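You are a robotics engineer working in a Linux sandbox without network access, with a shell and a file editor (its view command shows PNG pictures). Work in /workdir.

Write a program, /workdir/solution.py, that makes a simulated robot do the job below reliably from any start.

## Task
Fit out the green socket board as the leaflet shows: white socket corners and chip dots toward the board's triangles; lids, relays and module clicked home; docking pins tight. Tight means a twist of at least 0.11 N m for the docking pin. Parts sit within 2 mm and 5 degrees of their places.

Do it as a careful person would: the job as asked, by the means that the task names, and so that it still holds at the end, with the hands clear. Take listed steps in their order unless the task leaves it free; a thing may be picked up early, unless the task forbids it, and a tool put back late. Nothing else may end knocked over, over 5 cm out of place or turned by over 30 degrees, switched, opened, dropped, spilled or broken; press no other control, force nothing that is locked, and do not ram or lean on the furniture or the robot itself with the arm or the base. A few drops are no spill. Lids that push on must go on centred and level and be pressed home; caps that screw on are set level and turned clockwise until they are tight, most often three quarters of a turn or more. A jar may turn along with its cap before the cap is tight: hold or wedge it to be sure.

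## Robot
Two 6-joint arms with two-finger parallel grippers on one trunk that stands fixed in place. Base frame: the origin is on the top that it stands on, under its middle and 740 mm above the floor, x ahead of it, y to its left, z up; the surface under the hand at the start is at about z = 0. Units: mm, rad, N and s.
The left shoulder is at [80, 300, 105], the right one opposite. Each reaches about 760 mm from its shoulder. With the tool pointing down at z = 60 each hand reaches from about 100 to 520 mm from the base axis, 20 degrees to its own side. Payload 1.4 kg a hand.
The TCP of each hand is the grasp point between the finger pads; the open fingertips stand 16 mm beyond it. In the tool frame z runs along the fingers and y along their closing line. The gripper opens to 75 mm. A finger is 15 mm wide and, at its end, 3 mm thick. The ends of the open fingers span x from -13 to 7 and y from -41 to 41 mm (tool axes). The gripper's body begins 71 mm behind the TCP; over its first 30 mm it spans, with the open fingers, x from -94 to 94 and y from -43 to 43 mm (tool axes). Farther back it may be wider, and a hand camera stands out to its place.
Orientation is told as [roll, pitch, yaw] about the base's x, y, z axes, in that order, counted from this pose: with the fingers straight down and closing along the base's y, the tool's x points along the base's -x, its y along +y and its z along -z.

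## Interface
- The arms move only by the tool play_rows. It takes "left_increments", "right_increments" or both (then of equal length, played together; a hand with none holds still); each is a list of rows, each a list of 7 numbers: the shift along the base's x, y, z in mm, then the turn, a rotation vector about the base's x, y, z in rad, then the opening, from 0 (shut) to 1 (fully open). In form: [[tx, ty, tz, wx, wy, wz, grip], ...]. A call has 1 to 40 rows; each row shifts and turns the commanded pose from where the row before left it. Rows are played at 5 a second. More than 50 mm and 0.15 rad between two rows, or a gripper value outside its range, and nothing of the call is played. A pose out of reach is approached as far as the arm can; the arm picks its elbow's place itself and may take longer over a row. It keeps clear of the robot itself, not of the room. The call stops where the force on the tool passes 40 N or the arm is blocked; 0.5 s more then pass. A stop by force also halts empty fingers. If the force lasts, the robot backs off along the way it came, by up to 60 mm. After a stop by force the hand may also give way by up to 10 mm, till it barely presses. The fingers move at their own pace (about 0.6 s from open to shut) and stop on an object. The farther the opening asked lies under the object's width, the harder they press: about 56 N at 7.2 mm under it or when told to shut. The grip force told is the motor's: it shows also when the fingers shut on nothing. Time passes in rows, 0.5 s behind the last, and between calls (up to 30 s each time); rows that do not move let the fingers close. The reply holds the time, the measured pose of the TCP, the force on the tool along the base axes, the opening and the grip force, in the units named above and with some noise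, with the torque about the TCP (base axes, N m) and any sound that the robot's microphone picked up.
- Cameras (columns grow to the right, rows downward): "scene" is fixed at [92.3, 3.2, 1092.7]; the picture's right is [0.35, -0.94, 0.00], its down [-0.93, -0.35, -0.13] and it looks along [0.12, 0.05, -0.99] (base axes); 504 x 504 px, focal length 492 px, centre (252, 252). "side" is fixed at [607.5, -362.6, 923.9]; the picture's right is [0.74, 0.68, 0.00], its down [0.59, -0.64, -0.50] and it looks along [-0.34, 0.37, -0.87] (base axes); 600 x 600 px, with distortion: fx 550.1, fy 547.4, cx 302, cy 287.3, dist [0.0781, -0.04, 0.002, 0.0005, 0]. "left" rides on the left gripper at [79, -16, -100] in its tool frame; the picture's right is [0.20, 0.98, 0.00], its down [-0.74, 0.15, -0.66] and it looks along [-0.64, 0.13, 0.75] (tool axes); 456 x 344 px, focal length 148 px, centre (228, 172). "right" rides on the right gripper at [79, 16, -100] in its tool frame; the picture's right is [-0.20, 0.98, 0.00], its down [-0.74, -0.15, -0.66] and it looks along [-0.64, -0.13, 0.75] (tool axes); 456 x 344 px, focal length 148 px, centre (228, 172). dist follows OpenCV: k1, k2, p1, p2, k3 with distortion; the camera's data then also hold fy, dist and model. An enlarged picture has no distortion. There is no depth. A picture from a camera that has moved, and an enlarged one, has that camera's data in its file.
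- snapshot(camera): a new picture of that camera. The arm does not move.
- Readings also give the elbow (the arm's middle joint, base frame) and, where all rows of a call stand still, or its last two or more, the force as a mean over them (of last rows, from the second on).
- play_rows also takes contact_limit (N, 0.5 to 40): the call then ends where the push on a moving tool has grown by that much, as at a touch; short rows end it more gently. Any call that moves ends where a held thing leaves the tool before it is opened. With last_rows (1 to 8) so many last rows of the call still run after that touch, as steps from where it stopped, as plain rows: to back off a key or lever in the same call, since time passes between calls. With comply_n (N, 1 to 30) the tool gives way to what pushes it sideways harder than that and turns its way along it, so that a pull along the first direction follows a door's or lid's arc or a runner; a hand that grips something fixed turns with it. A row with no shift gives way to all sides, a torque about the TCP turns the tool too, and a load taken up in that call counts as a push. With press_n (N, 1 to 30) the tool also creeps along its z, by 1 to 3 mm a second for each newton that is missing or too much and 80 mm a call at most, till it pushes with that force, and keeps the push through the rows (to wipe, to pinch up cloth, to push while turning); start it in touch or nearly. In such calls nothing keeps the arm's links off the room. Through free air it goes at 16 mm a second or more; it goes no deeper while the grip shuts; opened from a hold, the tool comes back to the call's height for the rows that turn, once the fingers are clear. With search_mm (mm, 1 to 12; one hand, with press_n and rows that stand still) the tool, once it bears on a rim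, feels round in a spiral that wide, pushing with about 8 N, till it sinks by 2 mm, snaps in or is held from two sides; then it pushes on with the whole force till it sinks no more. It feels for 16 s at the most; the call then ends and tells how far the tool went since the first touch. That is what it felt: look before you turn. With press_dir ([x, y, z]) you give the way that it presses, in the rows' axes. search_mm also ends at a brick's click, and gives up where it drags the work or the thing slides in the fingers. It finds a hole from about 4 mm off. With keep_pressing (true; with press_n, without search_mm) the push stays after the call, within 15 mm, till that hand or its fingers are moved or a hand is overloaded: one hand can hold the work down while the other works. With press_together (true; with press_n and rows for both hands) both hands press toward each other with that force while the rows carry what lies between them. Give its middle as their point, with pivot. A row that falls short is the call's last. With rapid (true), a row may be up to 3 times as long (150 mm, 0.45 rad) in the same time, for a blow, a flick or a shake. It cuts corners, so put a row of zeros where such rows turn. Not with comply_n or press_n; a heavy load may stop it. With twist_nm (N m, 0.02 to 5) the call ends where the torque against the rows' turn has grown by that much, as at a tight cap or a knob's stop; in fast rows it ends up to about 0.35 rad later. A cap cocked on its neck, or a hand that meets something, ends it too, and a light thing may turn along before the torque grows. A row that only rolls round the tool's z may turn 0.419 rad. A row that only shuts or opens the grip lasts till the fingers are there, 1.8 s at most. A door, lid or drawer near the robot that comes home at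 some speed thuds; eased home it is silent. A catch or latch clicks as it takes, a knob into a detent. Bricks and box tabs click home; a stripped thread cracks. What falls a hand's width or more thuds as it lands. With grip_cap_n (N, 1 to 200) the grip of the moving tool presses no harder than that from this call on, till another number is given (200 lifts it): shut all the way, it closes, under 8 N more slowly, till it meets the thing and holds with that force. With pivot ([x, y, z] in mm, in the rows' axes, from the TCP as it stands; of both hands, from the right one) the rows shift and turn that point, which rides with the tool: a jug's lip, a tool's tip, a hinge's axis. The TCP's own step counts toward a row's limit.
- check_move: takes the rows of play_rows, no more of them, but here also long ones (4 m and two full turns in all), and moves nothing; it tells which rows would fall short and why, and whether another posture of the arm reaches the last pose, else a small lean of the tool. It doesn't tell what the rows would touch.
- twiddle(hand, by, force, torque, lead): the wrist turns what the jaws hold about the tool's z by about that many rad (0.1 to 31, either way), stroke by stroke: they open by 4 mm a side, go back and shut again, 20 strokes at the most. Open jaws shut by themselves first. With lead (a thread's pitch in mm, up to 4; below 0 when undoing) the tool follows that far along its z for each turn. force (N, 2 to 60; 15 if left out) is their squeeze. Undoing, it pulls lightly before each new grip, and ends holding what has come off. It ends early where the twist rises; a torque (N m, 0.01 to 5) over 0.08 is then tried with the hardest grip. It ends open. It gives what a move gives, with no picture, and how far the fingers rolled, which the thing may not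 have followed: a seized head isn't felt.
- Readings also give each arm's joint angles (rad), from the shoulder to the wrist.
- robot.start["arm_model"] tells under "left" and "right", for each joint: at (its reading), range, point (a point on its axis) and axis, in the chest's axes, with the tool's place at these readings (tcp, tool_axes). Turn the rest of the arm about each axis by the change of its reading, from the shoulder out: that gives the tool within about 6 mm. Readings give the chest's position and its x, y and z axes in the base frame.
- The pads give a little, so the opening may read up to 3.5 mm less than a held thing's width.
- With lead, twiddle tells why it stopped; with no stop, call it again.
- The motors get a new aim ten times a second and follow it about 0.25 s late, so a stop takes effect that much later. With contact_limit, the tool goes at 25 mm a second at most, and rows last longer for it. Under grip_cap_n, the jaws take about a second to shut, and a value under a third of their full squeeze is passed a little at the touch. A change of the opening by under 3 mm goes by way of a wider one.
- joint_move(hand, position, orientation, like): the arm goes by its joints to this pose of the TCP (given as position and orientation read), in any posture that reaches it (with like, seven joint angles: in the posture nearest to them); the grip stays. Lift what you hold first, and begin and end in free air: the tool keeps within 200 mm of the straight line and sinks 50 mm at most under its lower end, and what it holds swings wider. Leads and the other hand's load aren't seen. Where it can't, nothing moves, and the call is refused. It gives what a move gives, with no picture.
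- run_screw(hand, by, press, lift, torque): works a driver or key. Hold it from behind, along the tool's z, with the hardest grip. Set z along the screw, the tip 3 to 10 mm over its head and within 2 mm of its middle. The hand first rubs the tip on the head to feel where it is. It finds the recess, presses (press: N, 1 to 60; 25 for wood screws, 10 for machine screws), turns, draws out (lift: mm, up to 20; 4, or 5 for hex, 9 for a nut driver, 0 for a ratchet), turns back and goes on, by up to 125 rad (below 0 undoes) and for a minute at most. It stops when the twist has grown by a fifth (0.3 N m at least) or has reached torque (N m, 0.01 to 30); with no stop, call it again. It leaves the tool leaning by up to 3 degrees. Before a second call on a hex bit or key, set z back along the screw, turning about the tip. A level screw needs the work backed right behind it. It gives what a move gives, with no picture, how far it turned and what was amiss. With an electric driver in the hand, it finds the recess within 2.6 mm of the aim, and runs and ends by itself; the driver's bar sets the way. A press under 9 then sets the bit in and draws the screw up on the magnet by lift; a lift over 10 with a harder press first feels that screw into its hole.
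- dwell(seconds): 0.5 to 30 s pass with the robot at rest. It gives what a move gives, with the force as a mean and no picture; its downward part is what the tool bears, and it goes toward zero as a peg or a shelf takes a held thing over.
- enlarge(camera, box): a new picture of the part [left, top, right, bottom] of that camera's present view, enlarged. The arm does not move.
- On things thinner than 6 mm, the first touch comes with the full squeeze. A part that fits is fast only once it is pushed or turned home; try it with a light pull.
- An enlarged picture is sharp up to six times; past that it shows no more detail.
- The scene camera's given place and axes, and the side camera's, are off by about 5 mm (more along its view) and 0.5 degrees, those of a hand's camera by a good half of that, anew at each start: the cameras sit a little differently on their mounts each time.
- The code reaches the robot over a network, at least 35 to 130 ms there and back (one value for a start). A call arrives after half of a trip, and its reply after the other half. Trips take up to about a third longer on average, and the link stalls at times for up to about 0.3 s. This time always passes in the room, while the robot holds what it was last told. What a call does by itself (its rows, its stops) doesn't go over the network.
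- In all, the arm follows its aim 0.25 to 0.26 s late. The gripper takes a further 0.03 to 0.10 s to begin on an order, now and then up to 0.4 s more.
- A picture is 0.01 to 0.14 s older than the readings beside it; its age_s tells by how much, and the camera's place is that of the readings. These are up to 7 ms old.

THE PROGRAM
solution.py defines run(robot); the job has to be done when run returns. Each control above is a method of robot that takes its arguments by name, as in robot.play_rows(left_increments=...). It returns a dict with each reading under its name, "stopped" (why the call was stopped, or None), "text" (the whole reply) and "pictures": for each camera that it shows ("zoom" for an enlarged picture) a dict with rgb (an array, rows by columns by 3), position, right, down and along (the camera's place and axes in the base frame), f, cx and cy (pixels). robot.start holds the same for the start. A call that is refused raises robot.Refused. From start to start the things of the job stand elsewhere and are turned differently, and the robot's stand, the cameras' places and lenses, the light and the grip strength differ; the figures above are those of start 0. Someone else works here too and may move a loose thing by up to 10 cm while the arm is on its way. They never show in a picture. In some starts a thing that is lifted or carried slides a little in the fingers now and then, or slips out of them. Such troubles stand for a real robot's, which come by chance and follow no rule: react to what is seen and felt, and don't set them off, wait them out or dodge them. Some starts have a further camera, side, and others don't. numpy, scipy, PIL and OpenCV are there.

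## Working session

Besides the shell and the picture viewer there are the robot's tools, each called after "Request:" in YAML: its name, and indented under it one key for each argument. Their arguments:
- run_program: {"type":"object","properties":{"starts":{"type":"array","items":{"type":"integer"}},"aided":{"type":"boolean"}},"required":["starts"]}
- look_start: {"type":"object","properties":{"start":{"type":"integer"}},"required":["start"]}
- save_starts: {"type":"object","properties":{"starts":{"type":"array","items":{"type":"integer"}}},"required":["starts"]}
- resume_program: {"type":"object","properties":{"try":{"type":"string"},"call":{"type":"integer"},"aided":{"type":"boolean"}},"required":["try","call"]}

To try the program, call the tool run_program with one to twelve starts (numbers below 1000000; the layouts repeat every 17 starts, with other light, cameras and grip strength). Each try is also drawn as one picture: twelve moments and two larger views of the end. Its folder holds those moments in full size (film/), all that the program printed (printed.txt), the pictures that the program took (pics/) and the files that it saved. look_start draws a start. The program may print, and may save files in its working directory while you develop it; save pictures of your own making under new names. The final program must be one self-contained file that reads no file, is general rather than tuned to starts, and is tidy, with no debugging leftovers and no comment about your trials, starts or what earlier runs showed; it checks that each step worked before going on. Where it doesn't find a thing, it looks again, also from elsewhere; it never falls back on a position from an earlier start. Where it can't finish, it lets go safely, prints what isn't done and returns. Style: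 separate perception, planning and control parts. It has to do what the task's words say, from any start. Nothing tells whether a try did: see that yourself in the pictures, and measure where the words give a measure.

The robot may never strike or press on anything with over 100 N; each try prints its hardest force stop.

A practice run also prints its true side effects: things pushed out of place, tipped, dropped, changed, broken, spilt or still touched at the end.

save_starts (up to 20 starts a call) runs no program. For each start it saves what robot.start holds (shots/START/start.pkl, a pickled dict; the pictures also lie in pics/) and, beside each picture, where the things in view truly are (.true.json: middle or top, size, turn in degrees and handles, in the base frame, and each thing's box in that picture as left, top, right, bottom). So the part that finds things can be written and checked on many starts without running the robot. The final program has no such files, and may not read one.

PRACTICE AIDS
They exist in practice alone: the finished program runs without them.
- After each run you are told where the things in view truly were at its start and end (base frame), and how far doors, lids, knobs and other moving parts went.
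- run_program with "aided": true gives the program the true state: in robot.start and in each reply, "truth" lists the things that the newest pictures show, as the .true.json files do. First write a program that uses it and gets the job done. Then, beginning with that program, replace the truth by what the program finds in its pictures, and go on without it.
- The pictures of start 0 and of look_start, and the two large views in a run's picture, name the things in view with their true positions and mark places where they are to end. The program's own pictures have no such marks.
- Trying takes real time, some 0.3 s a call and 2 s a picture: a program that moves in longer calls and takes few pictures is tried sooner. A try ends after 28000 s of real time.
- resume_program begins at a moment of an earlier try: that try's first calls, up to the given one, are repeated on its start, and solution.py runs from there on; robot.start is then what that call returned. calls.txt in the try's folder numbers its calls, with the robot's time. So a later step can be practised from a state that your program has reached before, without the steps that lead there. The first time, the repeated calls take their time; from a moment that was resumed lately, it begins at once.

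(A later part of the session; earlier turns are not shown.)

View /tmp/s.png

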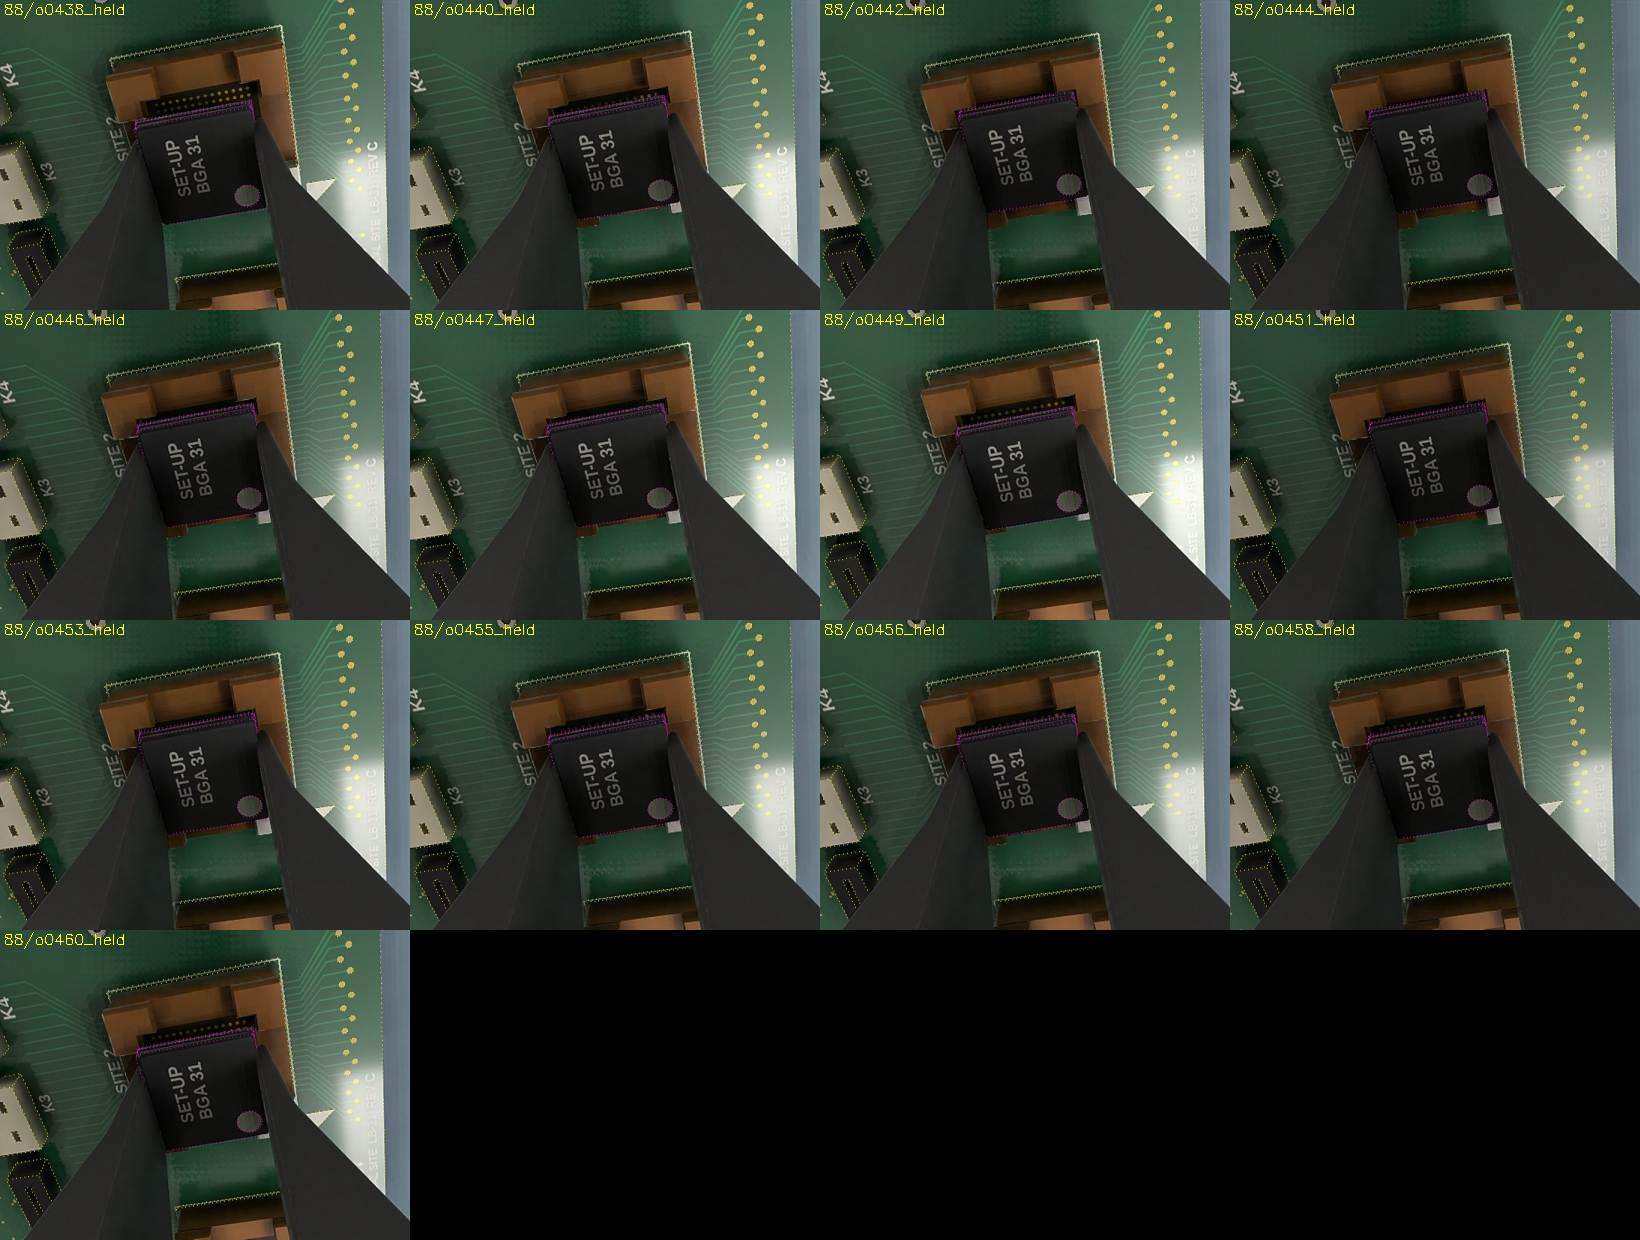

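```bash
cd /workdir; F='_measure\|search_shape\|fit_board\|_sight\|stroke'; G() { awk '/refused|allowed/{n++; if($2=="allowed")a++; next} {if(n) print "   ("n" guard, "a+0" allowed)"; n=0; a=0; print}'; }; for s in 97 114 131 148; do echo "=== $s"; grep -v "$F\|track_held\|STATE\|recognise\|reconsider\|_look_at" runs/043_start$s/trace.txt | awk '$1>=135' | G | cut -c1-190 | head -52; done
```

```text
=== 97
 137  choose orange relay tries 12 failed 0
   (266 guard, 0 allowed)
 442   SETBACK no hand can get the orange relay to its seat
 442  drag_out orange relay tries 12 failed 0
   (5 guard, 2 allowed)
 449   drag orange relay[61 -178 16] Acc(right w0.0 gap0 lean14 at[61 -178 0] c0.0) [69.6 40.2 0.0]
 454      fit_resting 0.62 len 556 [-1.9 1.0 -0.2][-0.2 0.2 1.1]
   (1 guard, 1 allowed)
 458      fit_resting 0.65 len 597 [-0.4 0.1 -0.2][-0.0 0.1 -0.1]
   (1 guard, 1 allowed)
 465    dragged [124.6 -136.2 18.2] F[-1 -2 1] w0.1
 468  = drag_out True  
 473   found orange relay[73 -169 8](0, 1, 0) | missing [] spare 0
 473 = attempt None  cpu 24s
 473 attempt orange relay tries 12 failed 0
 486  choose orange relay tries 11 failed 0
   (118 guard, 1 allowed)
 606  = choose (orange relay[73 -169 8](0, 1, 0), orange relay in K3, Acc(right w22 gap6 lean32 at[60 -178 8] c23.3))  cpu 23s
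 606  pick orange relay[73 -169 8](0, 1, 0) Acc(right w22 gap6 lean32 at[60 -178 8] c23.3)
 609     !!  {'right hand out of reach, approached as far as the arm can': "row 13 (row 13: the arm would meet the robot's body; short by 15.0 mm and 0.0 rad)"}
 611     fit_resting 0.82 len 713 [-0.3 -1.2 -0.0][0.3 0.1 -0.2]
   (1 guard, 0 allowed)
 614  choose orange relay tries 11 failed 0
   (252 guard, 2 allowed)
 890  = choose (orange relay[73 -170 8](0, 1, 0), orange relay in K3, Acc(right w22 gap2 lean24 at[60 -179 8] c20.1))  cpu 24s
 890  pick orange relay[73 -170 8](0, 1, 0) Acc(right w22 gap2 lean24 at[60 -179 8] c20.1)
 898     fit_resting 0.82 len 636 [-0.2 -0.1 -0.0][0.1 0.2 0.3]
   (1 guard, 1 allowed)
 900     !!  {'right hand out of reach, approached as far as the arm can': "row 1 (row 1: the arm would meet the robot's body; short by 5.0 mm and 0.017 rad)"}
 902     fit_resting 0.81 len 637 [-0.2 -0.3 -0.1][0.1 0.1 0.2]
   (1 guard, 0 allowed)
 908  choose orange relay tries 11 failed 0
   (253 guard, 1 allowed)
1192  = choose (orange relay[72 -171 8](0, 1, 0), orange relay in K3, Acc(right w22 gap2 lean32 at[59 -179 8] c21.2))  cpu 24s
1192  pick orange relay[72 -171 8](0, 1, 0) Acc(right w22 gap2 lean32 at[59 -179 8] c21.2)
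1195     !!  {'right hand out of reach, approached as far as the arm can': "row 13 (row 13: the arm would meet the robot's body; short by 15.0 mm and 0.0 rad)"}
1197     fit_resting 0.83 len 641 [0.4 0.5 -0.0][0.2 0.0 -0.4]
   (1 guard, 1 allowed)
1199     !!  {'right hand out of reach, approached as far as the arm can': "row 1 (row 1: the arm would meet the robot's body; short by 8.0 mm and 0.0 rad)"}
1201     fit_resting 0.84 len 641 [0.0 -0.0 -0.0][0.1 0.0 0.0]
   (1 guard, 1 allowed)
1203     !!  {'right hand out of reach, approached as far as the arm can': "row 1 (row 1: the arm would meet the robot's body; short by 8.0 mm and 0.0 rad)"}
1204     !!  {'right hand out of reach, approached as far as the arm can': "row 1 (row 1: the arm would meet the robot's body; short by 9.0 mm and 0.0 rad)"}
1205     !!  {'right hand out of reach, approached as far as the arm can': "row 3 (row 3: the arm would meet the robot's body; short by 3.0 mm and 0.0 rad)"}
1206     !!  {'right hand out of reach, approached as far as the arm can': "row 2 (row 2: the arm would meet the robot's body; short by 3.0 mm and 0.0 rad)"}
1207     !!  {'right hand out of reach, approached as far as the arm can': "row 3 (row 3: the arm would meet the robot's body; short by 3.0 mm and 0.0 rad)"}
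1208     !!  {'right hand out of reach, approached as far as the arm can': "row 1 (row 1: the arm would meet the robot's body; short by 4.0 mm and 0.0 rad)"}
1209     !!  {'right hand out of reach, approached as far as the arm can': "row 5 (row 5: the arm would meet the robot's body; short by 3.0 mm and 0.0 rad)"}
1210     !!  {'right hand out of reach, approached as far as the arm can': "row 2 (row 2: the arm would meet the robot's body; short by 3.0 mm and 0.0 rad)"}
1212     !!  {'right hand out of reach, approached as far as the arm can': "row 1 (row 1: the arm would meet the robot's body; short by 5.0 mm and 0.0 rad)"}
1212   SETBACK the right hand did not get hold of the orange relay
1212  SETBACK the right hand did not get hold of the orange relay
=== 114
 135    = press None F[-5 4 7] w15.1 
 135    = _click_home True re 3.2 F[-5 4 7] w15.1 
 135   RELEASE F[-5 4 7] w15.1
 138 attempt orange relay tries 13 failed 0
 151  choose orange relay tries 12 failed 0
   (276 guard, 0 allowed)
 467   SETBACK no hand can get the orange relay to its seat
 467  drag_out orange relay tries 12 failed 0
   (32 guard, 2 allowed)
 501   drag orange relay[51 -177 16] Acc(left w0.0 gap0 lean0 at[51 -177 0] c0.0) [78.3 45.2 0.0]
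 502    DETOURS
 506      fit_resting 0.66 len 706 [1.5 -0.2 -0.1][-0.1 -0.1 0.9]
   (1 guard, 0 allowed)
 507    DETOURS
 509  = drag_out True  
 513   found orange relay[51 -176 16] | missing [] spare 0
 513 = attempt None  cpu 25s
 513 attempt orange relay tries 12 failed 0
 526  choose orange relay tries 11 failed 0
   (265 guard, 0 allowed)
 837   SETBACK no hand can get the orange relay to its seat
 837  drag_out orange relay tries 11 failed 0
   (26 guard, 2 allowed)
 865   drag orange relay[51 -176 16] Acc(right w0.0 gap0 lean4 at[51 -176 0] c0.0) [52.2 30.1 0.0]
 870      fit_resting 0.54 len 677 [-0.9 1.8 -0.2][0.2 0.3 1.2]
   (1 guard, 1 allowed)
 874      fit_resting 0.55 len 678 [-0.0 -0.1 -0.2][0.1 0.2 -0.6]
   (1 guard, 1 allowed)
 882    dragged [95.5 -142.8 13.6] F[-5 -1 14] w0.0
 885  = drag_out True  
 889   found orange relay[61 -167 8](0, 1, 0) | missing [] spare 0
 889 = attempt None  cpu 24s
 889 attempt orange relay tries 11 failed 0
 902  choose orange relay tries 10 failed 0
   (118 guard, 26 allowed)
1034  = choose (orange relay[61 -167 8](0, 1, 0), orange relay in K3, Acc(right w22 gap6 lean8 at[50 -178 8] c18.4))  cpu 22s
1034  pick orange relay[61 -167 8](0, 1, 0) Acc(right w22 gap6 lean8 at[50 -178 8] c18.4)
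1037     !!  {'right hand out of reach, approached as far as the arm can': "row 14 (row 14: the arm would meet the robot's body; short by 16.0 mm and 0.0 rad)"}
1039     fit_resting 0.71 len 982 [-0.3 -0.8 -0.2][-0.0 0.2 -0.3]
   (1 guard, 1 allowed)
1041     !!  {'right hand out of reach, approached as far as the arm can': "row 1 (row 1: the arm would meet the robot's body; short by 10.0 mm and 0.0 rad)"}
1043     fit_resting 0.71 len 982 [0.1 0.0 -0.2][0.0 0.2 -0.0]
   (1 guard, 1 allowed)
1045     !!  {'right hand out of reach, approached as far as the arm can': "row 1 (row 1: the arm would meet the robot's body; short by 10.0 mm and 0.0 rad)"}
1046     !!  {'right hand out of reach, approached as far as the arm can': "row 1 (row 1: the arm would meet the robot's body; short by 7.0 mm and 0.0 rad)"}
1047     !!  {'right hand out of reach, approached as far as the arm can': "row 2 (row 2: the arm would meet the robot's body; short by 4.0 mm and 0.0 rad)"}
1048     !!  {'right hand out of reach, approached as far as the arm can': "row 2 (row 2: the arm would meet the robot's body; short by 3.0 mm and 0.0 rad)"}
1049     !!  {'right hand out of reach, approached as far as the arm can': "row 3 (row 3: the arm would meet the robot's body; short by 3.0 mm and 0.0 rad)"}
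1050     !!  {'right hand out of reach, approached as far as the arm can': "row 1 (row 1: the arm would meet the robot's body; short by 4.0 mm and 0.0 rad)"}
1051     !!  {'right hand out of reach, approached as far as the arm can': "row 1 (row 1: the arm would meet the robot's body; short by 3.0 mm and 0.0 rad)"}
1052     !!  {'right hand out of reach, approached as far as the arm can': "row 1 (row 1: the arm would meet the robot's body; short by 3.0 mm and 0.0 rad)"}
1054     !!  {'right hand out of reach, approached as far as the arm can': "row 2 (row 2: the arm would meet the robot's body; short by 3.0 mm and 0.0 rad)"}
=== 131
 138  choose orange relay tries 12 failed 0
   (264 guard, 0 allowed)
 446   SETBACK no hand can get the orange relay to its seat
 446  drag_out orange relay tries 12 failed 0
   (70 guard, 2 allowed)
 518   drag orange relay[52 -189 16] Acc(right w0.0 gap0 lean2 at[52 -189 0] c0.0) [69.6 40.2 0.0]
 523      fit_resting 0.51 len 675 [-0.6 2.9 -0.2][0.3 0.5 0.9]
   (1 guard, 1 allowed)
 527      fit_resting 0.53 len 677 [-0.1 -0.2 -0.2][0.0 0.3 -0.2]
   (1 guard, 1 allowed)
 537    dragged [98.4 -153.9 14.4] F[-10 -3 9] w0.0
 540  = drag_out True  
 544   found orange relay[62 -178 8](0, 1, 0) | missing [] spare 0
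 544 = attempt None  cpu 26s
 544 attempt orange relay tries 12 failed 0
 557  choose orange relay tries 11 failed 0
   (122 guard, 29 allowed)
 693  = choose (orange relay[62 -178 8](0, 1, 0), orange relay in K3, Acc(right w22 gap6 lean0 at[53 -191 8] c18.4))  cpu 22s
 693  pick orange relay[62 -178 8](0, 1, 0) Acc(right w22 gap6 lean0 at[53 -191 8] c18.4)
 698     fit_resting 0.65 len 995 [0.0 0.2 -0.2][-0.4 0.2 -0.2]
   (1 guard, 1 allowed)
 704   = take True F[0 -1 -1] w20.7 
 707  = pick right  
 707  set_down right Acc(right w22 gap6 lean1 at[197 37 8] c17.4)
 718 = attempt None  cpu 41s
 718 attempt orange relay tries 11 failed 0
 732  choose orange relay tries 10 failed 0
 732  = choose (orange relay[210 45 8](0, 1, 0), orange relay in K3, Acc(left w22 gap6 lean8 at[197 37 8] c11.4))  
 732  pick orange relay[210 45 8](0, 1, 0) Acc(left w22 gap6 lean8 at[197 37 8] c11.4)
 737     fit_resting 0.65 len 699 [-0.7 1.5 -0.2][-0.4 0.4 -0.2]
 742   = take True F[-0 -1 0] w20.8 
 745  = pick left  
   (1 guard, 1 allowed)
 746  hand_over left Handover(w16 c10.3)
 761   = take True F[-1 -2 -0] w14.8 
 766  = hand_over right  
 766  mount right orange relay in K3 Acc(right w16 gap6 lean1 at[365 -122 19] c0.0 mounts)
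 770   _insert right orange relay in K3 [365.1 -122.2 18.8] [364.4 -122.9 81.8]
 776      !!  {'heard': 'snap'}
 779    = press None F[-6 -0 6] w14.7 
 779    = _click_home True re 3.2 F[-6 -0 6] w14.7 
 779   RELEASE F[-6 -0 6] w14.7
 795 = has_left False orange relay[365 -19 34] 0.94 0.76 
 795 = has_left False orange relay[365 -122 34] 0.89 0.81 
 795 PRINT The board is fitted out.
=== 148
 139  choose orange relay tries 12 failed 0
   (305 guard, 0 allowed)
 527   SETBACK no hand can get the orange relay to its seat
 527  drag_out orange relay tries 12 failed 0
   (66 guard, 3 allowed)
 595   drag orange relay[55 -184 16] Acc(right w0.0 gap0 lean28 at[55 -185 0] c0.0) [60.9 35.2 0.0]
 601      fit_resting 0.51 len 675 [1.0 0.1 -0.4][0.0 -0.4 0.2]
   (1 guard, 1 allowed)
 605      fit_resting 0.56 len 675 [0.0 0.2 -0.4][-0.1 -0.1 -0.2]
   (1 guard, 1 allowed)
 611    dragged [104.8 -151.5 13.8] F[-7 -2 19] w0.0
 614  = drag_out True  
 619   found orange relay[77 -175 16] | missing [] spare 0
 619 = attempt None  cpu 26s
 619 attempt orange relay tries 12 failed 0
 632  choose orange relay tries 11 failed 0
   (33 guard, 1 allowed)
 678  = choose (orange relay[77 -175 16], orange relay in K3, Acc(right w16 gap6 lean8 at[77 -175 0] c1.8))  
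 678  pick orange relay[77 -175 16] Acc(right w16 gap6 lean8 at[77 -175 0] c1.8)
 683     fit_resting 0.43 len 669 [-3.6 -6.2 -0.0][-0.1 0.1 0.4]
 685  choose orange relay tries 11 failed 0
   (288 guard, 0 allowed)
 987   SETBACK no hand can get the orange relay to its seat
 987  drag_out orange relay tries 11 failed 0
   (15 guard, 2 allowed)
1004   drag orange relay[70 -180 16] Acc(right w0.0 gap0 lean6 at[70 -180 0] c0.0) [87.3 23.4 0.0]
1009      fit_resting 0.56 len 702 [4.6 3.4 -0.2][0.7 0.4 -0.3]
   (1 guard, 1 allowed)
1013      fit_resting 0.56 len 699 [0.3 0.2 -0.2][0.8 0.2 -0.1]
   (1 guard, 1 allowed)
1019    dragged [146.0 -166.9 29.5] F[-5 0 12] w0.0
1022  = drag_out True  
1026   found orange relay[143 -157 16] | missing [] spare 0
1026 = attempt None  cpu 26s
1026 attempt orange relay tries 11 failed 0
1039  choose orange relay tries 10 failed 0
   (1 guard, 1 allowed)
1041  = choose (orange relay[143 -157 16], orange relay in K3, Acc(right w16 gap6 lean0 at[143 -158 0] c0.5))  
1041  pick orange relay[143 -157 16] Acc(right w16 gap6 lean0 at[143 -158 0] c0.5)
1046     fit_resting 0.48 len 709 [-7.5 -6.0 -0.1][-0.7 -0.1 -2.6]
1048  choose orange relay tries 10 failed 0
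   (52 guard, 50 allowed)
1102  = choose (orange relay[142 -164 8](0, 1, 0), orange relay in K3, Acc(right w22 gap6 lean16 at[128 -171 8] c13.5))  cpu 7s
1102  pick orange relay[142 -164 8](0, 1, 0) Acc(right w22 gap6 lean16 at[128 -171 8] c13.5)
1107     fit_resting 0.58 len 1033 [-0.3 0.2 -0.2][-0.4 0.5 0.2]
   (1 guard, 1 allowed)
1112   = take True F[0 -0 -0] w21.0 
1115  = pick right  
   (1 guard, 1 allowed)
1116  hand_over right Handover(w22 c11.3)
1131   = take True F[2 -2 0] w20.8 
1136  = hand_over left  
```

```bash
cd /workdir && wc -l src/*.py && cat src/80_job.py
```

```text
    19 src/00_head.py
   144 src/10_geometry.py
    71 src/20_camera.py
   149 src/25_shapes.py
   140 src/30_fit.py
   213 src/35_models.py
   147 src/38_bench.py
    52 src/40_arm_model.py
   167 src/45_table.py
   154 src/47_parts.py
   102 src/50_closeups.py
    75 src/60_clearance.py
   137 src/62_routes.py
   102 src/64_grasps.py
   318 src/66_planner.py
   203 src/70_arm.py
   137 src/72_hands.py
   189 src/74_survey.py
    48 src/75_eyes.py
   260 src/76_skills.py
    96 src/78_screwing.py
   179 src/80_job.py
  3102 total


# ======================================================================
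# The job
# ======================================================================

class Impasse(Setback):
    """As things lie, there is no way to go on with a step."""


@dataclass
class Step:
    """One step of the leaflet, and how it has gone so far."""
    seats: list
    tries: int = 14
    failed: list = field(default_factory=list)  # picks that came to nothing
    staged: bool = False                        # whether a part has been set down to be taken anew

    @property
    def ready(self):
        return [seat for seat in self.seats if seat.ready]

    @property
    def kind(self):
        return self.seats[0].kind


class Job:
    """Works through the leaflet. After any setback it frees the hands, looks again and plans anew."""

    ROUNDS = 3
    EASES = Ease(), Ease(1.5), Ease(1.5, False)

    def __init__(self, robot):
        self.bench = Bench()
        self.hands = Hands(Link(robot), self.bench)
        self.survey, self.handling, self.mounting = Survey(self.hands), Handling(self.hands), Mounting(self.hands)
        self.leaflet = leaflet_steps()
        self.random = np.random.default_rng(0)

    def seats(self, finished):
        return [seat for seats in self.leaflet for seat in seats if seat.finished == finished]

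    def planner(self, part, seat, ease=Ease()):
        return Planner(self.bench, self.hands.models, self.hands.allows, part, seat, ease)

    def choose(self, step):
        """A loose part, a seat for it, and the pick that starts it on its way there."""
        planners = {pair: self.planner(*pair) for pair in itertools.product(self.bench.loose(step.kind), step.ready)}
        pairs = [pair for pair in planners if planners[pair].on_seat] or planners
        costs = {pair: next((pick.cost for pick in planners[pair].straight_picks(step.failed)), 20.0) for pair in pairs}

        def total(pair):
            return costs[pair] * 1.01 + sum(cost for other, cost in costs.items() if not set(other) & set(pair))

        for may_stage, ease in itertools.product([False] * step.staged + [True], self.EASES):
            for part, seat in sorted(costs, key=total):
                access = self.planner(part, seat, ease).pick(step.failed, may_stage)
                if access is not None:
                    return part, seat, access
        again = bool(step.failed) and not any(map(self.cornered, self.bench.loose(step.kind)))
        step.failed.clear()
        if not again:
            raise Impasse(f"no hand can get the {step.kind.name} to its seat")
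        return self.choose(step)

    def cornered(self, part):
        """Whether a part lies on the table so near to the robot's body that picks which have failed are not worth repeating."""
        return np.linalg.norm(from_body(self.hands.models, part.middle)) < GUARDED and self.bench.floor(part.middle) == 0

    def advance(self, step):
        """Bring a part to one of the step's seats, or to a spot from which it can get there."""
        for _ in range(3):
            part, seat, access = self.choose(step)
            step.failed.append(access)
            arm = self.handling.pick(part, access)
            if arm is not None and access.mounts:
                self.mounting.mount(arm, seat, access, on_seat=True)
            elif arm is not None:
                self.carry(arm, seat, step)
            step.failed.pop()
            if arm is not None:
                return

    def drag_out(self, step):
        """Draw a part that no hand can take where it lies into the open; tells whether there was a way to."""
        for part in self.bench.loose(step.kind):
            way = self.planner(part, step.ready[0], Ease(1.5)).drag(self.random)
            if way is not None:
                self.handling.drag(part, *way)
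                return True
        return False

    def carry(self, arm, seat, step):
        while arm.part is not None:
            ways = (self.planner(arm.part, seat, ease).onward(arm.side, arm.grasp) for ease in (Ease(0.8), Ease(2.0, False)))
            way = next(filter(None, ways), None)
            if way is None:
                raise Setback(f"the {seat.kind.name} cannot get to its seat as it is held")
            if isinstance(way, Handover):
                arm = self.handling.hand_over(arm, way)
            elif way.mounts:
                self.mounting.mount(arm, seat, way)
            else:
                self.handling.set_down(arm, way)
                step.staged = True

    def free_hands(self):
        """Set down what the hands hold, and lift them clear of the table."""
        for arm in self.hands.arms.values():
            if arm.part is None:
                arm.set_opening(max(arm.opening, arm.width + 4.5), may_stop=True)
            if arm.pose[2, 3] < 75:
                arm.nudge(EZ * min(75 - arm.pose[2, 3], 45), 8, may_stop=True)
        for arm in self.hands.arms.values():
            if arm.part is not None:
                self.hands.park(self.hands.other(arm))
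                access = self.planner(arm.part, Seat("", arm.part.kind, np.eye(4)), Ease(1.0)).anywhere(arm.side, arm.grasp)
                if access is None:
                    raise Setback(f"there is no place to set the {arm.part.kind.name} down")
                self.handling.set_down(arm, access)

    def attempt(self, step):
        step.tries -= 1
        self.free_hands()
        self.survey.refresh()
        if all(seat.part is None for seat in step.ready):
            self.survey.find(step.kind)
            if not self.bench.loose(step.kind):
                step.tries = 0
                raise Setback(f"no {step.kind.name} is to be found")
            try:
                self.advance(step)
            except Impasse:
                dragged = self.drag_out(step)
                self.survey.reconsider(step.kind)
                if not dragged:
                    step.tries -= 4
                    raise
        for seat in step.ready:
            if seat.part is not None:
                Screwing(self.hands, seat).run()

    def work(self):
        """Always take up the first step that can go on; then see that all that was mounted is still there."""
        steps = [Step(seats) for seats in self.leaflet]
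        while step := next((step for step in steps if step.ready and step.tries > 0), None):
            try:
                self.attempt(step)
            except Setback as setback:
                print(f"Setback: {setback}.")
        self.free_hands()
        filled = self.seats(finished=True)
        self.survey.inspect([seat for seat in filled if all(other.under is not seat for other in filled)])

    def prepare(self):
        self.survey.find_board()
        for arm in self.hands.arms.values():
            Calibration(self.hands, arm).run()
        self.survey.first_look()

    def run(self):
        for _ in range(self.ROUNDS):
            try:
                if self.survey.blind_spots is None:
                    self.prepare()
                self.work()
                if not self.seats(finished=False):
                    break
            except Exception as fault:  # whatever it was, no part may be left in a hand
                print(f"Interrupted: {fault}.")
                with suppress(Setback):
                    self.free_hands()
        undone = [seat.name for seat in self.seats(finished=False)]
        print("Not done: " + ", ".join(undone) + "." if undone else "The board is fitted out.")


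def run(robot):
    Job(robot).run()
```

```bash
cd /workdir && cat src/66_planner.py src/72_hands.py
```

```text
# ======================================================================
# Planning: how a part gets to its seat
# ======================================================================

PICK_LIFT, HOVER = 8.0, 6.0
FINGER_GAPS = {6.5: 0.0, 4.0: 0.6, 2.2: 2.0}    # between an open finger and the part, with their costs
STAGING_COST, HANDOVER_COST = 6.0, 8.0
GUARDED = 180.0     # the robot may keep a hand out of places this near to its column or to an arm's foot
OTHER = {"left": "right", "right": "left"}


@dataclass
class Access:
    """How a hand comes to a part's place and leaves it."""
    side: str
    grasp: Grasp
    place: np.ndarray   # the part's pose there
    tool: np.ndarray    # the tool's pose there,
    lifted: np.ndarray  # straight above it,
    clear: np.ndarray   # and where the fingertips are well over the part
    opening: float
    cost: float
    mounts: bool = False

    @property
    def poses(self):
        return [self.clear, self.lifted, self.tool]

    def moved(self, motion):
        return replace(self, **{name: motion @ getattr(self, name) for name in ("place", "tool", "lifted", "clear")})


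@dataclass
class Handover:
    place: np.ndarray   # the part's pose in the air
    grasp: Grasp        # the taking hand's grasp
    cost: float


@dataclass(frozen=True)
class Ease:
    """How far a plan may depart from the most careful way."""
    slack: float = 0.0      # comes off all clearances
    strangers: bool = True  # whether it heeds the things that are only guessed at


def from_body(models, point):
    """The level offset of a point from the robot's column or from an arm's foot, whichever is nearest."""
    axes = [np.zeros(2)] + [model.base for model in models.values()]
    return np.append(min((point[:2] - axis for axis in axes), key=np.linalg.norm), 0)


def cheapest(options):
    return min(filter(None, options), key=lambda option: option.cost, default=None)


def dearer(option, extra):
    return option and replace(option, cost=option.cost + extra)


class Planner:
    """Ways for one part to one seat: straight there, from hand to hand, or by a free spot on the table.

    `allows` tells whether the robot lets its hands go to some poses.
    """

    def __init__(self, bench, models, allows, part, seat, ease=Ease()):
        self.models, self.allows, self.part, self.kind = models, allows, part, part.kind
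        self.slack = ease.slack
        bodies = [(solid, frame, grow - ease.slack) for solid, frame, grow in bench.bodies([part], ease.strangers)]
        self.clutter = Clutter(bodies)
        self.clutters = {OTHER[side]: Clutter(bodies + arm_bodies(model, model.actual.solve(rest_pose(model)), 75))
                         for side, model in models.items()}     # with the other arm at rest
        self.goal = shifted(bench.board @ seat.place, EZ * self.kind.drop)
        self.latches = seat.clicks or self.kind is PIN
        for method in ("mounting", "handover", "finishers"):
            setattr(self, method, lru_cache(maxsize=None)(getattr(self, method)))

    def _access(self, side, grasp, place, lift):
        model, tool = self.models[side], place @ grasp.tool
        margin = model.actual.margin(tool)
        if margin < Mover.JOINT_MARGIN + (0 if self.slack else 0.04):
            return None
        if not Mover(model, self.clutter, max(grasp.width - 2 * self.slack, 0), tips_on_table=True).fits(tool):
            return None
        lifted = shifted(tool, EZ * lift)
        height = transform(place, self.kind.points)[:, 2].max() + 16 - grasp.lowest(place[2, :3]) - place[2, 3]
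        inward = unit(np.append(model.base - tool[:2, 3], 0))
        inward -= tool[:3, 1] * (inward @ tool[:3, 1])
        for finger_gap, gap_cost in FINGER_GAPS.items():
            opening = grasp.width + 2 * finger_gap
            mover = Mover(model, self.clutters[side], opening, tips_on_table=True)
            room = mover.room(model.actual.solve(tool), 3.0)
            if room < 0 or not mover.fits(lifted):
                continue
            for way in (EZ, -tool[:3, 2], EZ + inward * 0.7):
                clear = shifted(lifted, way / way[2] * max(height - lift, 12))
                if mover.fits(clear) and mover.fits(between(lifted, clear, 0.5)):
                    cost = gap_cost + (3 - room) / 4 + max(0, 0.25 - margin) * 3
                    return Access(side, grasp, place, tool, lifted, clear, opening, cost)
        return None

    def access(self, side, grasp, place, lift=PICK_LIFT):
        """The cheapest access to any of the poses that look like this one, starting by `lift` mm straight up; or None."""
        best = None
        for other in sorted(alike(self.kind, place), key=lambda other: -self.models[side].actual.margin(other @ grasp.tool)):
            best = cheapest([best, self._access(side, grasp, other, lift)])
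            if best is not None and best.cost < 0.8:
                break
        return best

    def mounting(self, side, grasp):
        """The access to the seat with a grasp, or None."""
        if grasp.tool[2, 2] > -math.cos((6 if self.kind is PIN else 52) * DEG + 0.04 * self.slack):
            return None
        found = self.access(side, grasp, self.goal, self.kind.plug + HOVER - self.kind.drop)
        steep = steepness(self.kind, grasp, self.models[side].mount)
        shallow, sheer = max(0, 0.55 - steep), max(0, steep - 0.88) * (self.kind.range_error > 0)
        return found and replace(found, mounts=True, cost=found.cost + 30 * shallow * shallow + 2 * shallow + 15 * sheer)

    def _in_order(self, sides, up, find, least=0.0):
        """What `find` gives, at a cost of `least` or more, for the grasps with this axis up; with the grasps, the cheapest first."""
        found = []
        for grasp in grasps_of(self.kind, up):
            while found and found[0][0].cost < grasp.cost + least:
                yield found.pop(0)
            found += [(dearer(option, grasp.cost), grasp) for side in sides if (option := find(side, grasp))]
            found.sort(key=lambda pair: pair[0].cost)
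        yield from found

    def finishers(self, side, up):
        """The best grasps, on the part with this axis up, from which it needs no setting down again; with their costs."""
        find, least, count = (self.mounting, 0.0, 60) if up == UP else (self.finishing, HANDOVER_COST + 1, 4)
        return [(option.cost, grasp) for option, grasp in itertools.islice(self._in_order([side], up, find, least), count)]

    def finishing(self, side, grasp):
        mounting = self.mounting(side, grasp)
        return mounting if mounting is not None and mounting.cost < 4 else cheapest([mounting, self.handover(side, grasp)])

    def onward(self, side, grasp):
        """What a hand should do with the part that it holds: an Access to the seat or to a free spot, a Handover, or None."""
        mounting = self.mounting(side, grasp)
        if mounting is not None:
            return mounting
        return (self.staging(side, grasp, upright=True) or self.handover(side, grasp, ask=True)
                or self.staging(side, grasp, upright=False))

    @cached_property
    def on_seat(self):
        """Whether the part stands in its seat or on the seat's rim."""
        place = nearest_alike(self.kind, self.part.pose, self.goal)
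        return (gap(place, self.goal) < np.array([self.kind.plug + 8, 20 * DEG])).all()

    def taking(self, side, grasp):
        """The access to the part where it lies, or None. On its seat it is taken the way it was brought."""
        if self.on_seat:
            mounting, place = self.mounting(side, grasp), nearest_alike(self.kind, self.part.pose, self.goal)
            return mounting and replace(mounting.moved(place @ inverse(self.goal)), mounts=self.latches)
        return self.access(side, grasp, self.part.pose)

    def _shuns(self, failed, side, grasp):
        """Whether such a grasp is among the picks that have failed, or that hand has failed too often."""
        grasps = [access.grasp for access in failed if access.side == side]
        return len(grasps) > 2 or any(resembles(self.kind, other, grasp) for other in grasps)

    def _permitted(self, picks):
        """Those of these picks that the robot lets its hands make; an eased plan also tries them with less open fingers."""
        for pick in picks:
            openings = [pick.opening] + [pick.grasp.width + 2 * min(FINGER_GAPS)] * (self.slack > 0)
            opening = next((opening for opening in openings if self.allows({pick.side: pick.poses}, opening)), None)
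            if opening is not None:
                yield replace(pick, opening=opening)

    def straight_picks(self, failed):
        """The picks, the best first, from which the same hand can mount the part."""
        def both(side, grasp):
            mounting = None if self._shuns(failed, side, grasp) else self.mounting(side, grasp)
            return mounting and dearer(self.taking(side, grasp), mounting.cost)

        return (pick for pick, _ in self._in_order(self.models, self.part.up, both))

    def pick(self, failed, may_stage):
        """The best pick from which the part can get to its seat in any way, or None."""
        best = next(self._permitted(self.straight_picks(failed)), None)
        if self.on_seat or (best is not None and best.cost < STAGING_COST + 4):
            return best
        picks = [pick for pick, grasp in self._in_order(self.models, self.part.up, self.taking)
                 if not self._shuns(failed, pick.side, grasp)]
        steep = [pick for pick in picks if UP in self._attitudes(pick.grasp)]
        for way, options, count, least in ((partial(self.staging, upright=True), steep, 6 * may_stage, STAGING_COST + 4),
                                           (self.handover, picks, 60, HANDOVER_COST + 4),
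                                           (partial(self.staging, upright=False), picks, 12 * may_stage, STAGING_COST + HANDOVER_COST + 8)):
            for option in itertools.islice(self._permitted(options), count):
                if best is not None and best.cost < option.cost + least:
                    break
                onward = way(option.side, option.grasp)
                best = cheapest([best, onward and dearer(option, onward.cost)])
        return best

    def _ways_out(self):
        """Shifts over the table, with nothing in the way, that get the part away from the robot's body and from other things."""
        points = transform(self.part.pose, self.kind.points)

        def worth(shift):
            distance = np.linalg.norm(from_body(self.models, self.part.middle + shift))
            return min(distance, GUARDED) + self.clutter.room(points + shift, 0, 25) - 0.1 * np.linalg.norm(shift)

        def free(shift):
            x, y, _ = self.part.middle + shift
            return x > 40 and abs(y) < 450 and self.clutter.room(points + shift, 0) > min(self.clutter.room(points, 0), 4) - 0.5

        shifts = [shift for way in at_height(circle(2), 0) for shift in itertools.takewhile(free, np.outer(range(10, 91, 10), way))]
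        return [shift for shift in sorted(shifts, key=worth)[-12:] if worth(shift) > worth(np.zeros(3)) + 12]

    def drag(self, random):
        """An access with the shut fingertips on the part's top, and a shift that draws it into the open; or None."""
        place, shifts = self.part.pose, self._ways_out()
        core, tips = transform(place, self.kind.core.corners), finger_shape(0).corners
        top = np.append(core.mean(0)[:2], core[:, 2].max())
        for _ in range(4000 if shifts and not self.on_seat else 0):
            side, shift = list(self.models)[random.integers(2)], random.choice(shifts)
            axes = Rotation.from_euler("ZYZ", random.random(3) * [360, 42, 360], degrees=True).as_matrix() @ TOOL_DOWN
            tool = pose(top + EZ * 2 - unit(shift) * 3 - min(tips @ axes.T, key=lambda point: point[2]), axes)
            access = Access(side, Grasp(inverse(place) @ tool, 0.0), place, tool, backed(tool, 10), backed(tool, 30), 0.0, 0.0)
            onward = [shifted(tool, shift * share) for share in (0.25, 0.5, 0.75, 1)] + [shifted(access.clear, shift)]
            mover = Mover(self.models[side], self.clutters[side], 0.0, tips_on_table=True)
            if all(map(mover.fits, access.poses[::-1] + onward)):
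                if self.allows({side: access.poses}, 0.0) and self.allows({side: access.poses + onward}, 0.0):
                    return access, shift
        return None

    @cached_property
    def _spots(self):
        """Free spots on the table, those between the arms first."""
        grid = np.array(list(itertools.product(range(135, 480, 15), range(-390, 391, 15))), float)
        grid = grid[[np.linalg.norm(from_body(self.models, spot)) > GUARDED + 20 for spot in grid]]
        ring = circle(2 * self.kind.radius + 14, count=12)
        rooms = np.array([self.clutter.room(at_height(np.vstack([ring, ring / 2, [0, 0]]) + spot, 4), 0, 22) for spot in grid])
        order = np.argsort(np.linalg.norm(grid - [225, 0], axis=1) - 5 * rooms)
        spots = []
        for spot in grid[order][rooms[order] > 0]:
            if all(np.linalg.norm(spot - other) > 28 for other in spots):
                spots.append(spot)
        return spots[:40]

    def _attitudes(self, grasp):
        """The part's axes that can point up when it is set down from this grasp, the upright one first."""
        sides = [tuple(sign * x for x in up) for up in self.kind.sides for sign in (1, -1)]
        floor = (self.kind.floor if self.kind is CHIP else 0.0) - 1.0
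        return [up for up in [UP] * (self.kind is not MODULE) + sides + [DOWN]
                if grasp.tool[:3, 2] @ up < -0.6 and grasp.lowest(up) + self.kind.resting(up)[2, 3] > floor]

    def _settings(self, side, grasp, rest):
        """Accesses to free spots, over which the part has this pose, each with its spot's rank."""
        for rank, spot in enumerate(self._spots):
            for yaw in np.arange(0, 2 * math.pi / len(alike(self.kind, rest)) - 1e-3, 30 * DEG):
                down = self.access(side, grasp, flat_pose(*spot, 0, yaw) @ rest)
                if down is not None:
                    yield rank, down

    def anywhere(self, side, grasp):
        """The access to any free spot, or None. A part that cannot be set down flat is let go just over the table."""
        hanging = pose(EZ * max(TIP + 1, transform(inverse(grasp.tool), self.kind.points)[:, 2].max()), TOOL_DOWN) @ inverse(grasp.tool)
        rests = [self.kind.resting(up) for up in self._attitudes(grasp)] + [hanging]
        return next((down for rest in rests for _, down in self._settings(side, grasp, rest)), None)

    def staging(self, side, grasp, upright):
        """The access to a spot where the part can rest, upright or not, and be taken anew for its seat; or None."""
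        for up in [up for up in self._attitudes(grasp) if (up == UP) == upright]:
            takings = sorted(((cost, taker, taking) for taker in self.models for cost, taking in self.finishers(taker, up)[:4]),
                             key=lambda option: option[0])
            best = None
            for rank, down in self._settings(side, grasp, self.kind.resting(up)) if takings else ():
                if best is not None and best.cost < STAGING_COST + takings[0][0] + 1.0 + 0.2 * rank:
                    break
                for cost, taker, taking in takings:
                    cost += STAGING_COST + 0.1 * rank
                    again = (best is None or cost + down.cost < best.cost) and self.access(taker, taking, down.place)
                    best = cheapest([best, again and dearer(down, cost + again.cost)])
            if best is not None:
                return best
        return None

    def handover(self, side, grasp, ask=False):
        """A handover to a grasp with which the other hand can mount the part, or None. The robot is asked only if told."""
        options = [(cost + (3 - room) * 0.6, variant) for cost, taking in self.finishers(OTHER[side], UP)
                   for variant in variants(self.kind, taking)
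                   for room in [hands_room(side, grasp, OTHER[side], variant)] if room >= -self.slack / 2]
        for cost, taking in sorted(options, key=lambda option: option[0])[:6]:
            place = self._meeting({side: grasp, OTHER[side]: taking}, ask)
            if place is not None:
                return Handover(place, taking, cost + HANDOVER_COST)
        return None

    def _meeting(self, grasps, ask):
        """A pose in the air between the arms at which both can hold the part, or None."""
        left, right = grasps["left"].tool[:3], grasps["right"].tool[:3]
        across = unit(right[:, 2] - left[:, 2])
        down = left[:, 2] + right[:, 2] + 0.05 * (left[:, 0] + right[:, 0]) + 0.01 * left[:, 0]
        down = unit(down - across * (down @ across))
        level = np.array([np.cross(across, -down), across, -down])
        options = []
        for x, swing, lean, bank in itertools.product((220, 280), (0, -30, 30, -60, 60), (0, 25, 50), (0, -25, 25)):
            axes = rotation(EZ * swing * DEG) @ rotation(-EY * lean * DEG) @ rotation(EX * bank * DEG) @ level
            place = pose(np.array([x, 0, 135]) - axes @ self.kind.middle, axes)
            margin = 0.45
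            for side, grasp in grasps.items():
                margin = min(margin, self.models[side].actual.margin(place @ grasp.tool)) if margin > 0.15 else margin
            if margin > 0.15:
                options.append((abs(swing) / 200 + lean / 200 + abs(bank) / 100 - 3 * margin, place))
        for _, place in sorted(options, key=lambda option: option[0])[:8]:
            tools = {side: [backed(place @ grasp.tool, BACK_OFF), place @ grasp.tool] for side, grasp in grasps.items()}
            if all(Mover(self.models[side], self.clutter, grasps[side].width + 2 * HANDOVER_GAP).fits(tool, 10)
                   for side in tools for tool in tools[side]) and (not ask or self.allows(tools)):
                return place
        return None


# ======================================================================
# Control: both arms over the bench
# ======================================================================

class Hands:
    """Moves either arm through free air, clear of the things on the bench and of the other arm."""

    LEEWAY = 3.0    # how much nearer to the robot's body than planned a hand may get

    def __init__(self, link, bench):
        self.link, self.bench = link, bench
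        self.arms = {side: Arm(link, side) for side in OTHER}
        self.models = {side: arm.model for side, arm in self.arms.items()}
        self.answers = {}   # what the robot has said of poses near its body

    def other(self, arm):
        return self.arms[OTHER[arm.side]]

    def mover(self, arm, bodies=None):
        other = self.other(arm)
        bodies = self.bench.bodies() if bodies is None else bodies
        if other.part is not None:
            bodies = bodies + [(solid, other.held_pose, 1.0) for solid in other.part.kind.hull]
        load = None if arm.part is None else transform(arm.hold, arm.part.kind.points)
        opening = max(arm.opening, arm.width)
        return Mover(arm.model, Clutter(bodies + arm_bodies(other.model, other.joints, other.width)), opening, load)

    def rows_together(self, steps):
        """Rows that take the hands through these joint angles and end together."""
        rows = {side: self.arms[side].rows(joints) for side, joints in steps.items()}
        count = max(map(len, rows.values()))
        return {f"{side}_increments": [self.arms[side].still_row] * (count - len(rows[side])) + rows[side] for side in rows}

    def _passes(self, routes):
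        """Whether the robot's own guard against meeting itself lets the hands take these routes."""
        steps = {side: joint_steps(self.models[side].nominal, route, 110.0, 0.45) for side, route in routes.items()}
        try:
            reply = self.link.call("check_move", **self.rows_together(steps))
        except Setback:
            return True
        return not any(f"{side} hand would fall short" in reply for side in routes)

    def allows(self, tools, opening=None):
        """Whether the robot lets the hands come down through these poses. It is asked only where they are near its body.

        It judges by how wide the fingers are open at the time, so empty ones are first set to the opening in question.
        """
        offsets = {side: [from_body(self.models, tool[:3, 3]) for tool in poses] for side, poses in tools.items()}
        if len(tools) == 1 and np.linalg.norm(list(offsets.values()), axis=2).min() > GUARDED:
            return True
        routes = {}
        for side, poses in tools.items():
            arm = self.arms[side]
            stops = gateway(arm.model, poses[0]), *poses, shifted(poses[-1], -self.LEEWAY * unit(offsets[side][-1]))
            routes[side] = [arm.joints] + [joints for joints in map(arm.model.actual.solve, stops) if joints is not None]
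        stance = np.round(np.ravel([arm.joints for arm in self.arms.values()]) / 0.1)
        question = *routes, opening, *stance, *np.round(np.concatenate([route[1:] for route in routes.values()]).ravel(), 2)
        if question not in self.answers:
            for arm in map(self.arms.get, tools):
                if arm.part is None and opening not in (None, arm.opening):
                    arm.set_opening(opening)
            self.answers[question] = self._passes(routes)
        return self.answers[question]

    def travel(self, arm, goal, bodies=None):
        """Move a hand to a pose. Where no way leads on from where it is, it first goes back the way that it came."""
        mover = self.mover(arm, bodies)
        for lead in ([arm.joints], [arm.joints, *reversed(arm.trail)]):
            route = mover.route(lead[-1], goal, lambda route: self._passes({arm.side: lead + route}))
            if route is not None:
                return arm.follow(lead + route)
        raise Setback(f"the {arm.side} arm finds no free way")

    def park(self, arm):
        goal = rest_pose(arm.model)
        distance, angle = gap(arm.pose, goal)
        if distance > 30 or angle > 0.2:
            self.travel(arm, goal)

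    def swing(self, *stance):
        """Swing both hands, high over the table, to a heading and a radius; without them, to rest."""
        goals = {side: rest_pose(arm.model, *stance) for side, arm in self.arms.items()}
        if all(gap(arm.pose, goals[side])[0] < 35 for side, arm in self.arms.items()):
            return
        steps = {side: joint_steps(arm.model.nominal, [arm.joints, arm.model.actual.solve(goals[side])], *TRAVEL_STEP)
                 for side, arm in self.arms.items()}
        reply = self.link.call("play_rows", **self.rows_together(steps))
        if reply["stopped"]:
            raise Setback(f"the arms were stopped on their way: {reply['stopped']}")


class Calibration:
    """Finds how an arm truly stands, from its camera's views of its own fingers and of the board."""

    VIEWS = [(0, 22, 0, 290), (-75, 0, 0, 230), (-40, 30, -25, 260), (0, -10, 0, 230), (40, 30, 25, 260), (75, 0, 0, 230)]

    def __init__(self, hands, arm):
        self.hands, self.arm, self.model, self.board = hands, arm, arm.model, hands.bench.board
        self.middle = transform(self.board, EZ * PCB_TOP)
        self.bodies = [(box(900, 400, 0, 500, 0, 370), self.board, 0.0), (box(2000, 2000, 0, 55), np.eye(4), 0.0),
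                       (octagon(110, 0, 1200), np.eye(4), 0.0)]

    def sight_fingers(self):
        arm = self.arm
        view, camera = arm.look(transform(arm.pose, [-10, 0, -5]), 52)
        fit = search_shape(arm.fingers()[0], arm.pose, spread(3, 0.3 * DEG), view, camera, 8)
        if fit.support > 0.3:
            self.model.finger_sight = transform(inverse(camera) @ fit.pose, PAD)
            self.model.calibrate()

    def viewpoint(self, roll, tilt, bank, distance):
        heading = math.atan2(*(self.middle[:2] - self.model.base)[::-1])
        axes = Rotation.from_euler("ZYX", [heading, -tilt * DEG, bank * DEG]).as_matrix() @ rotation(EZ * roll * DEG) @ TOOL_DOWN
        sight = unit(self.model.mount[:3, 2] + EZ * 1.1) * distance + self.model.mount[:3, 3]
        return self.hands.mover(self.arm, self.bodies).leaned(pose(self.middle - axes @ sight, axes), self.middle, room=12)

    def sight_board(self):
        rough = not self.model.board_sights
        view, camera = self.arm.look(self.middle, 135 if rough else 100)
        yaws = np.array([-7, -3.5, 0, 3.5, 7] if rough else [-3, 0, 3]) * DEG
        fit = search_shape(BOARD_SHAPE, self.board, spread(20, 5 * DEG), view, camera, 60 if rough else 25,
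                           [self.arm.fingers()], yaws, 3 if rough else 2)
        if fit.support > 0.4:
            self.model.board_sights.append((self.arm.joints, inverse(camera) @ fit.pose, self.board))
            self.model.calibrate()

    def run(self):
        self.sight_fingers()
        for view in self.VIEWS:
            goal = self.viewpoint(*view)
            if goal is not None:
                self.hands.travel(self.arm, goal, self.bodies)
                self.arm.stand()
                self.sight_board()
        self.hands.travel(self.arm, rest_pose(self.model), self.bodies)
```

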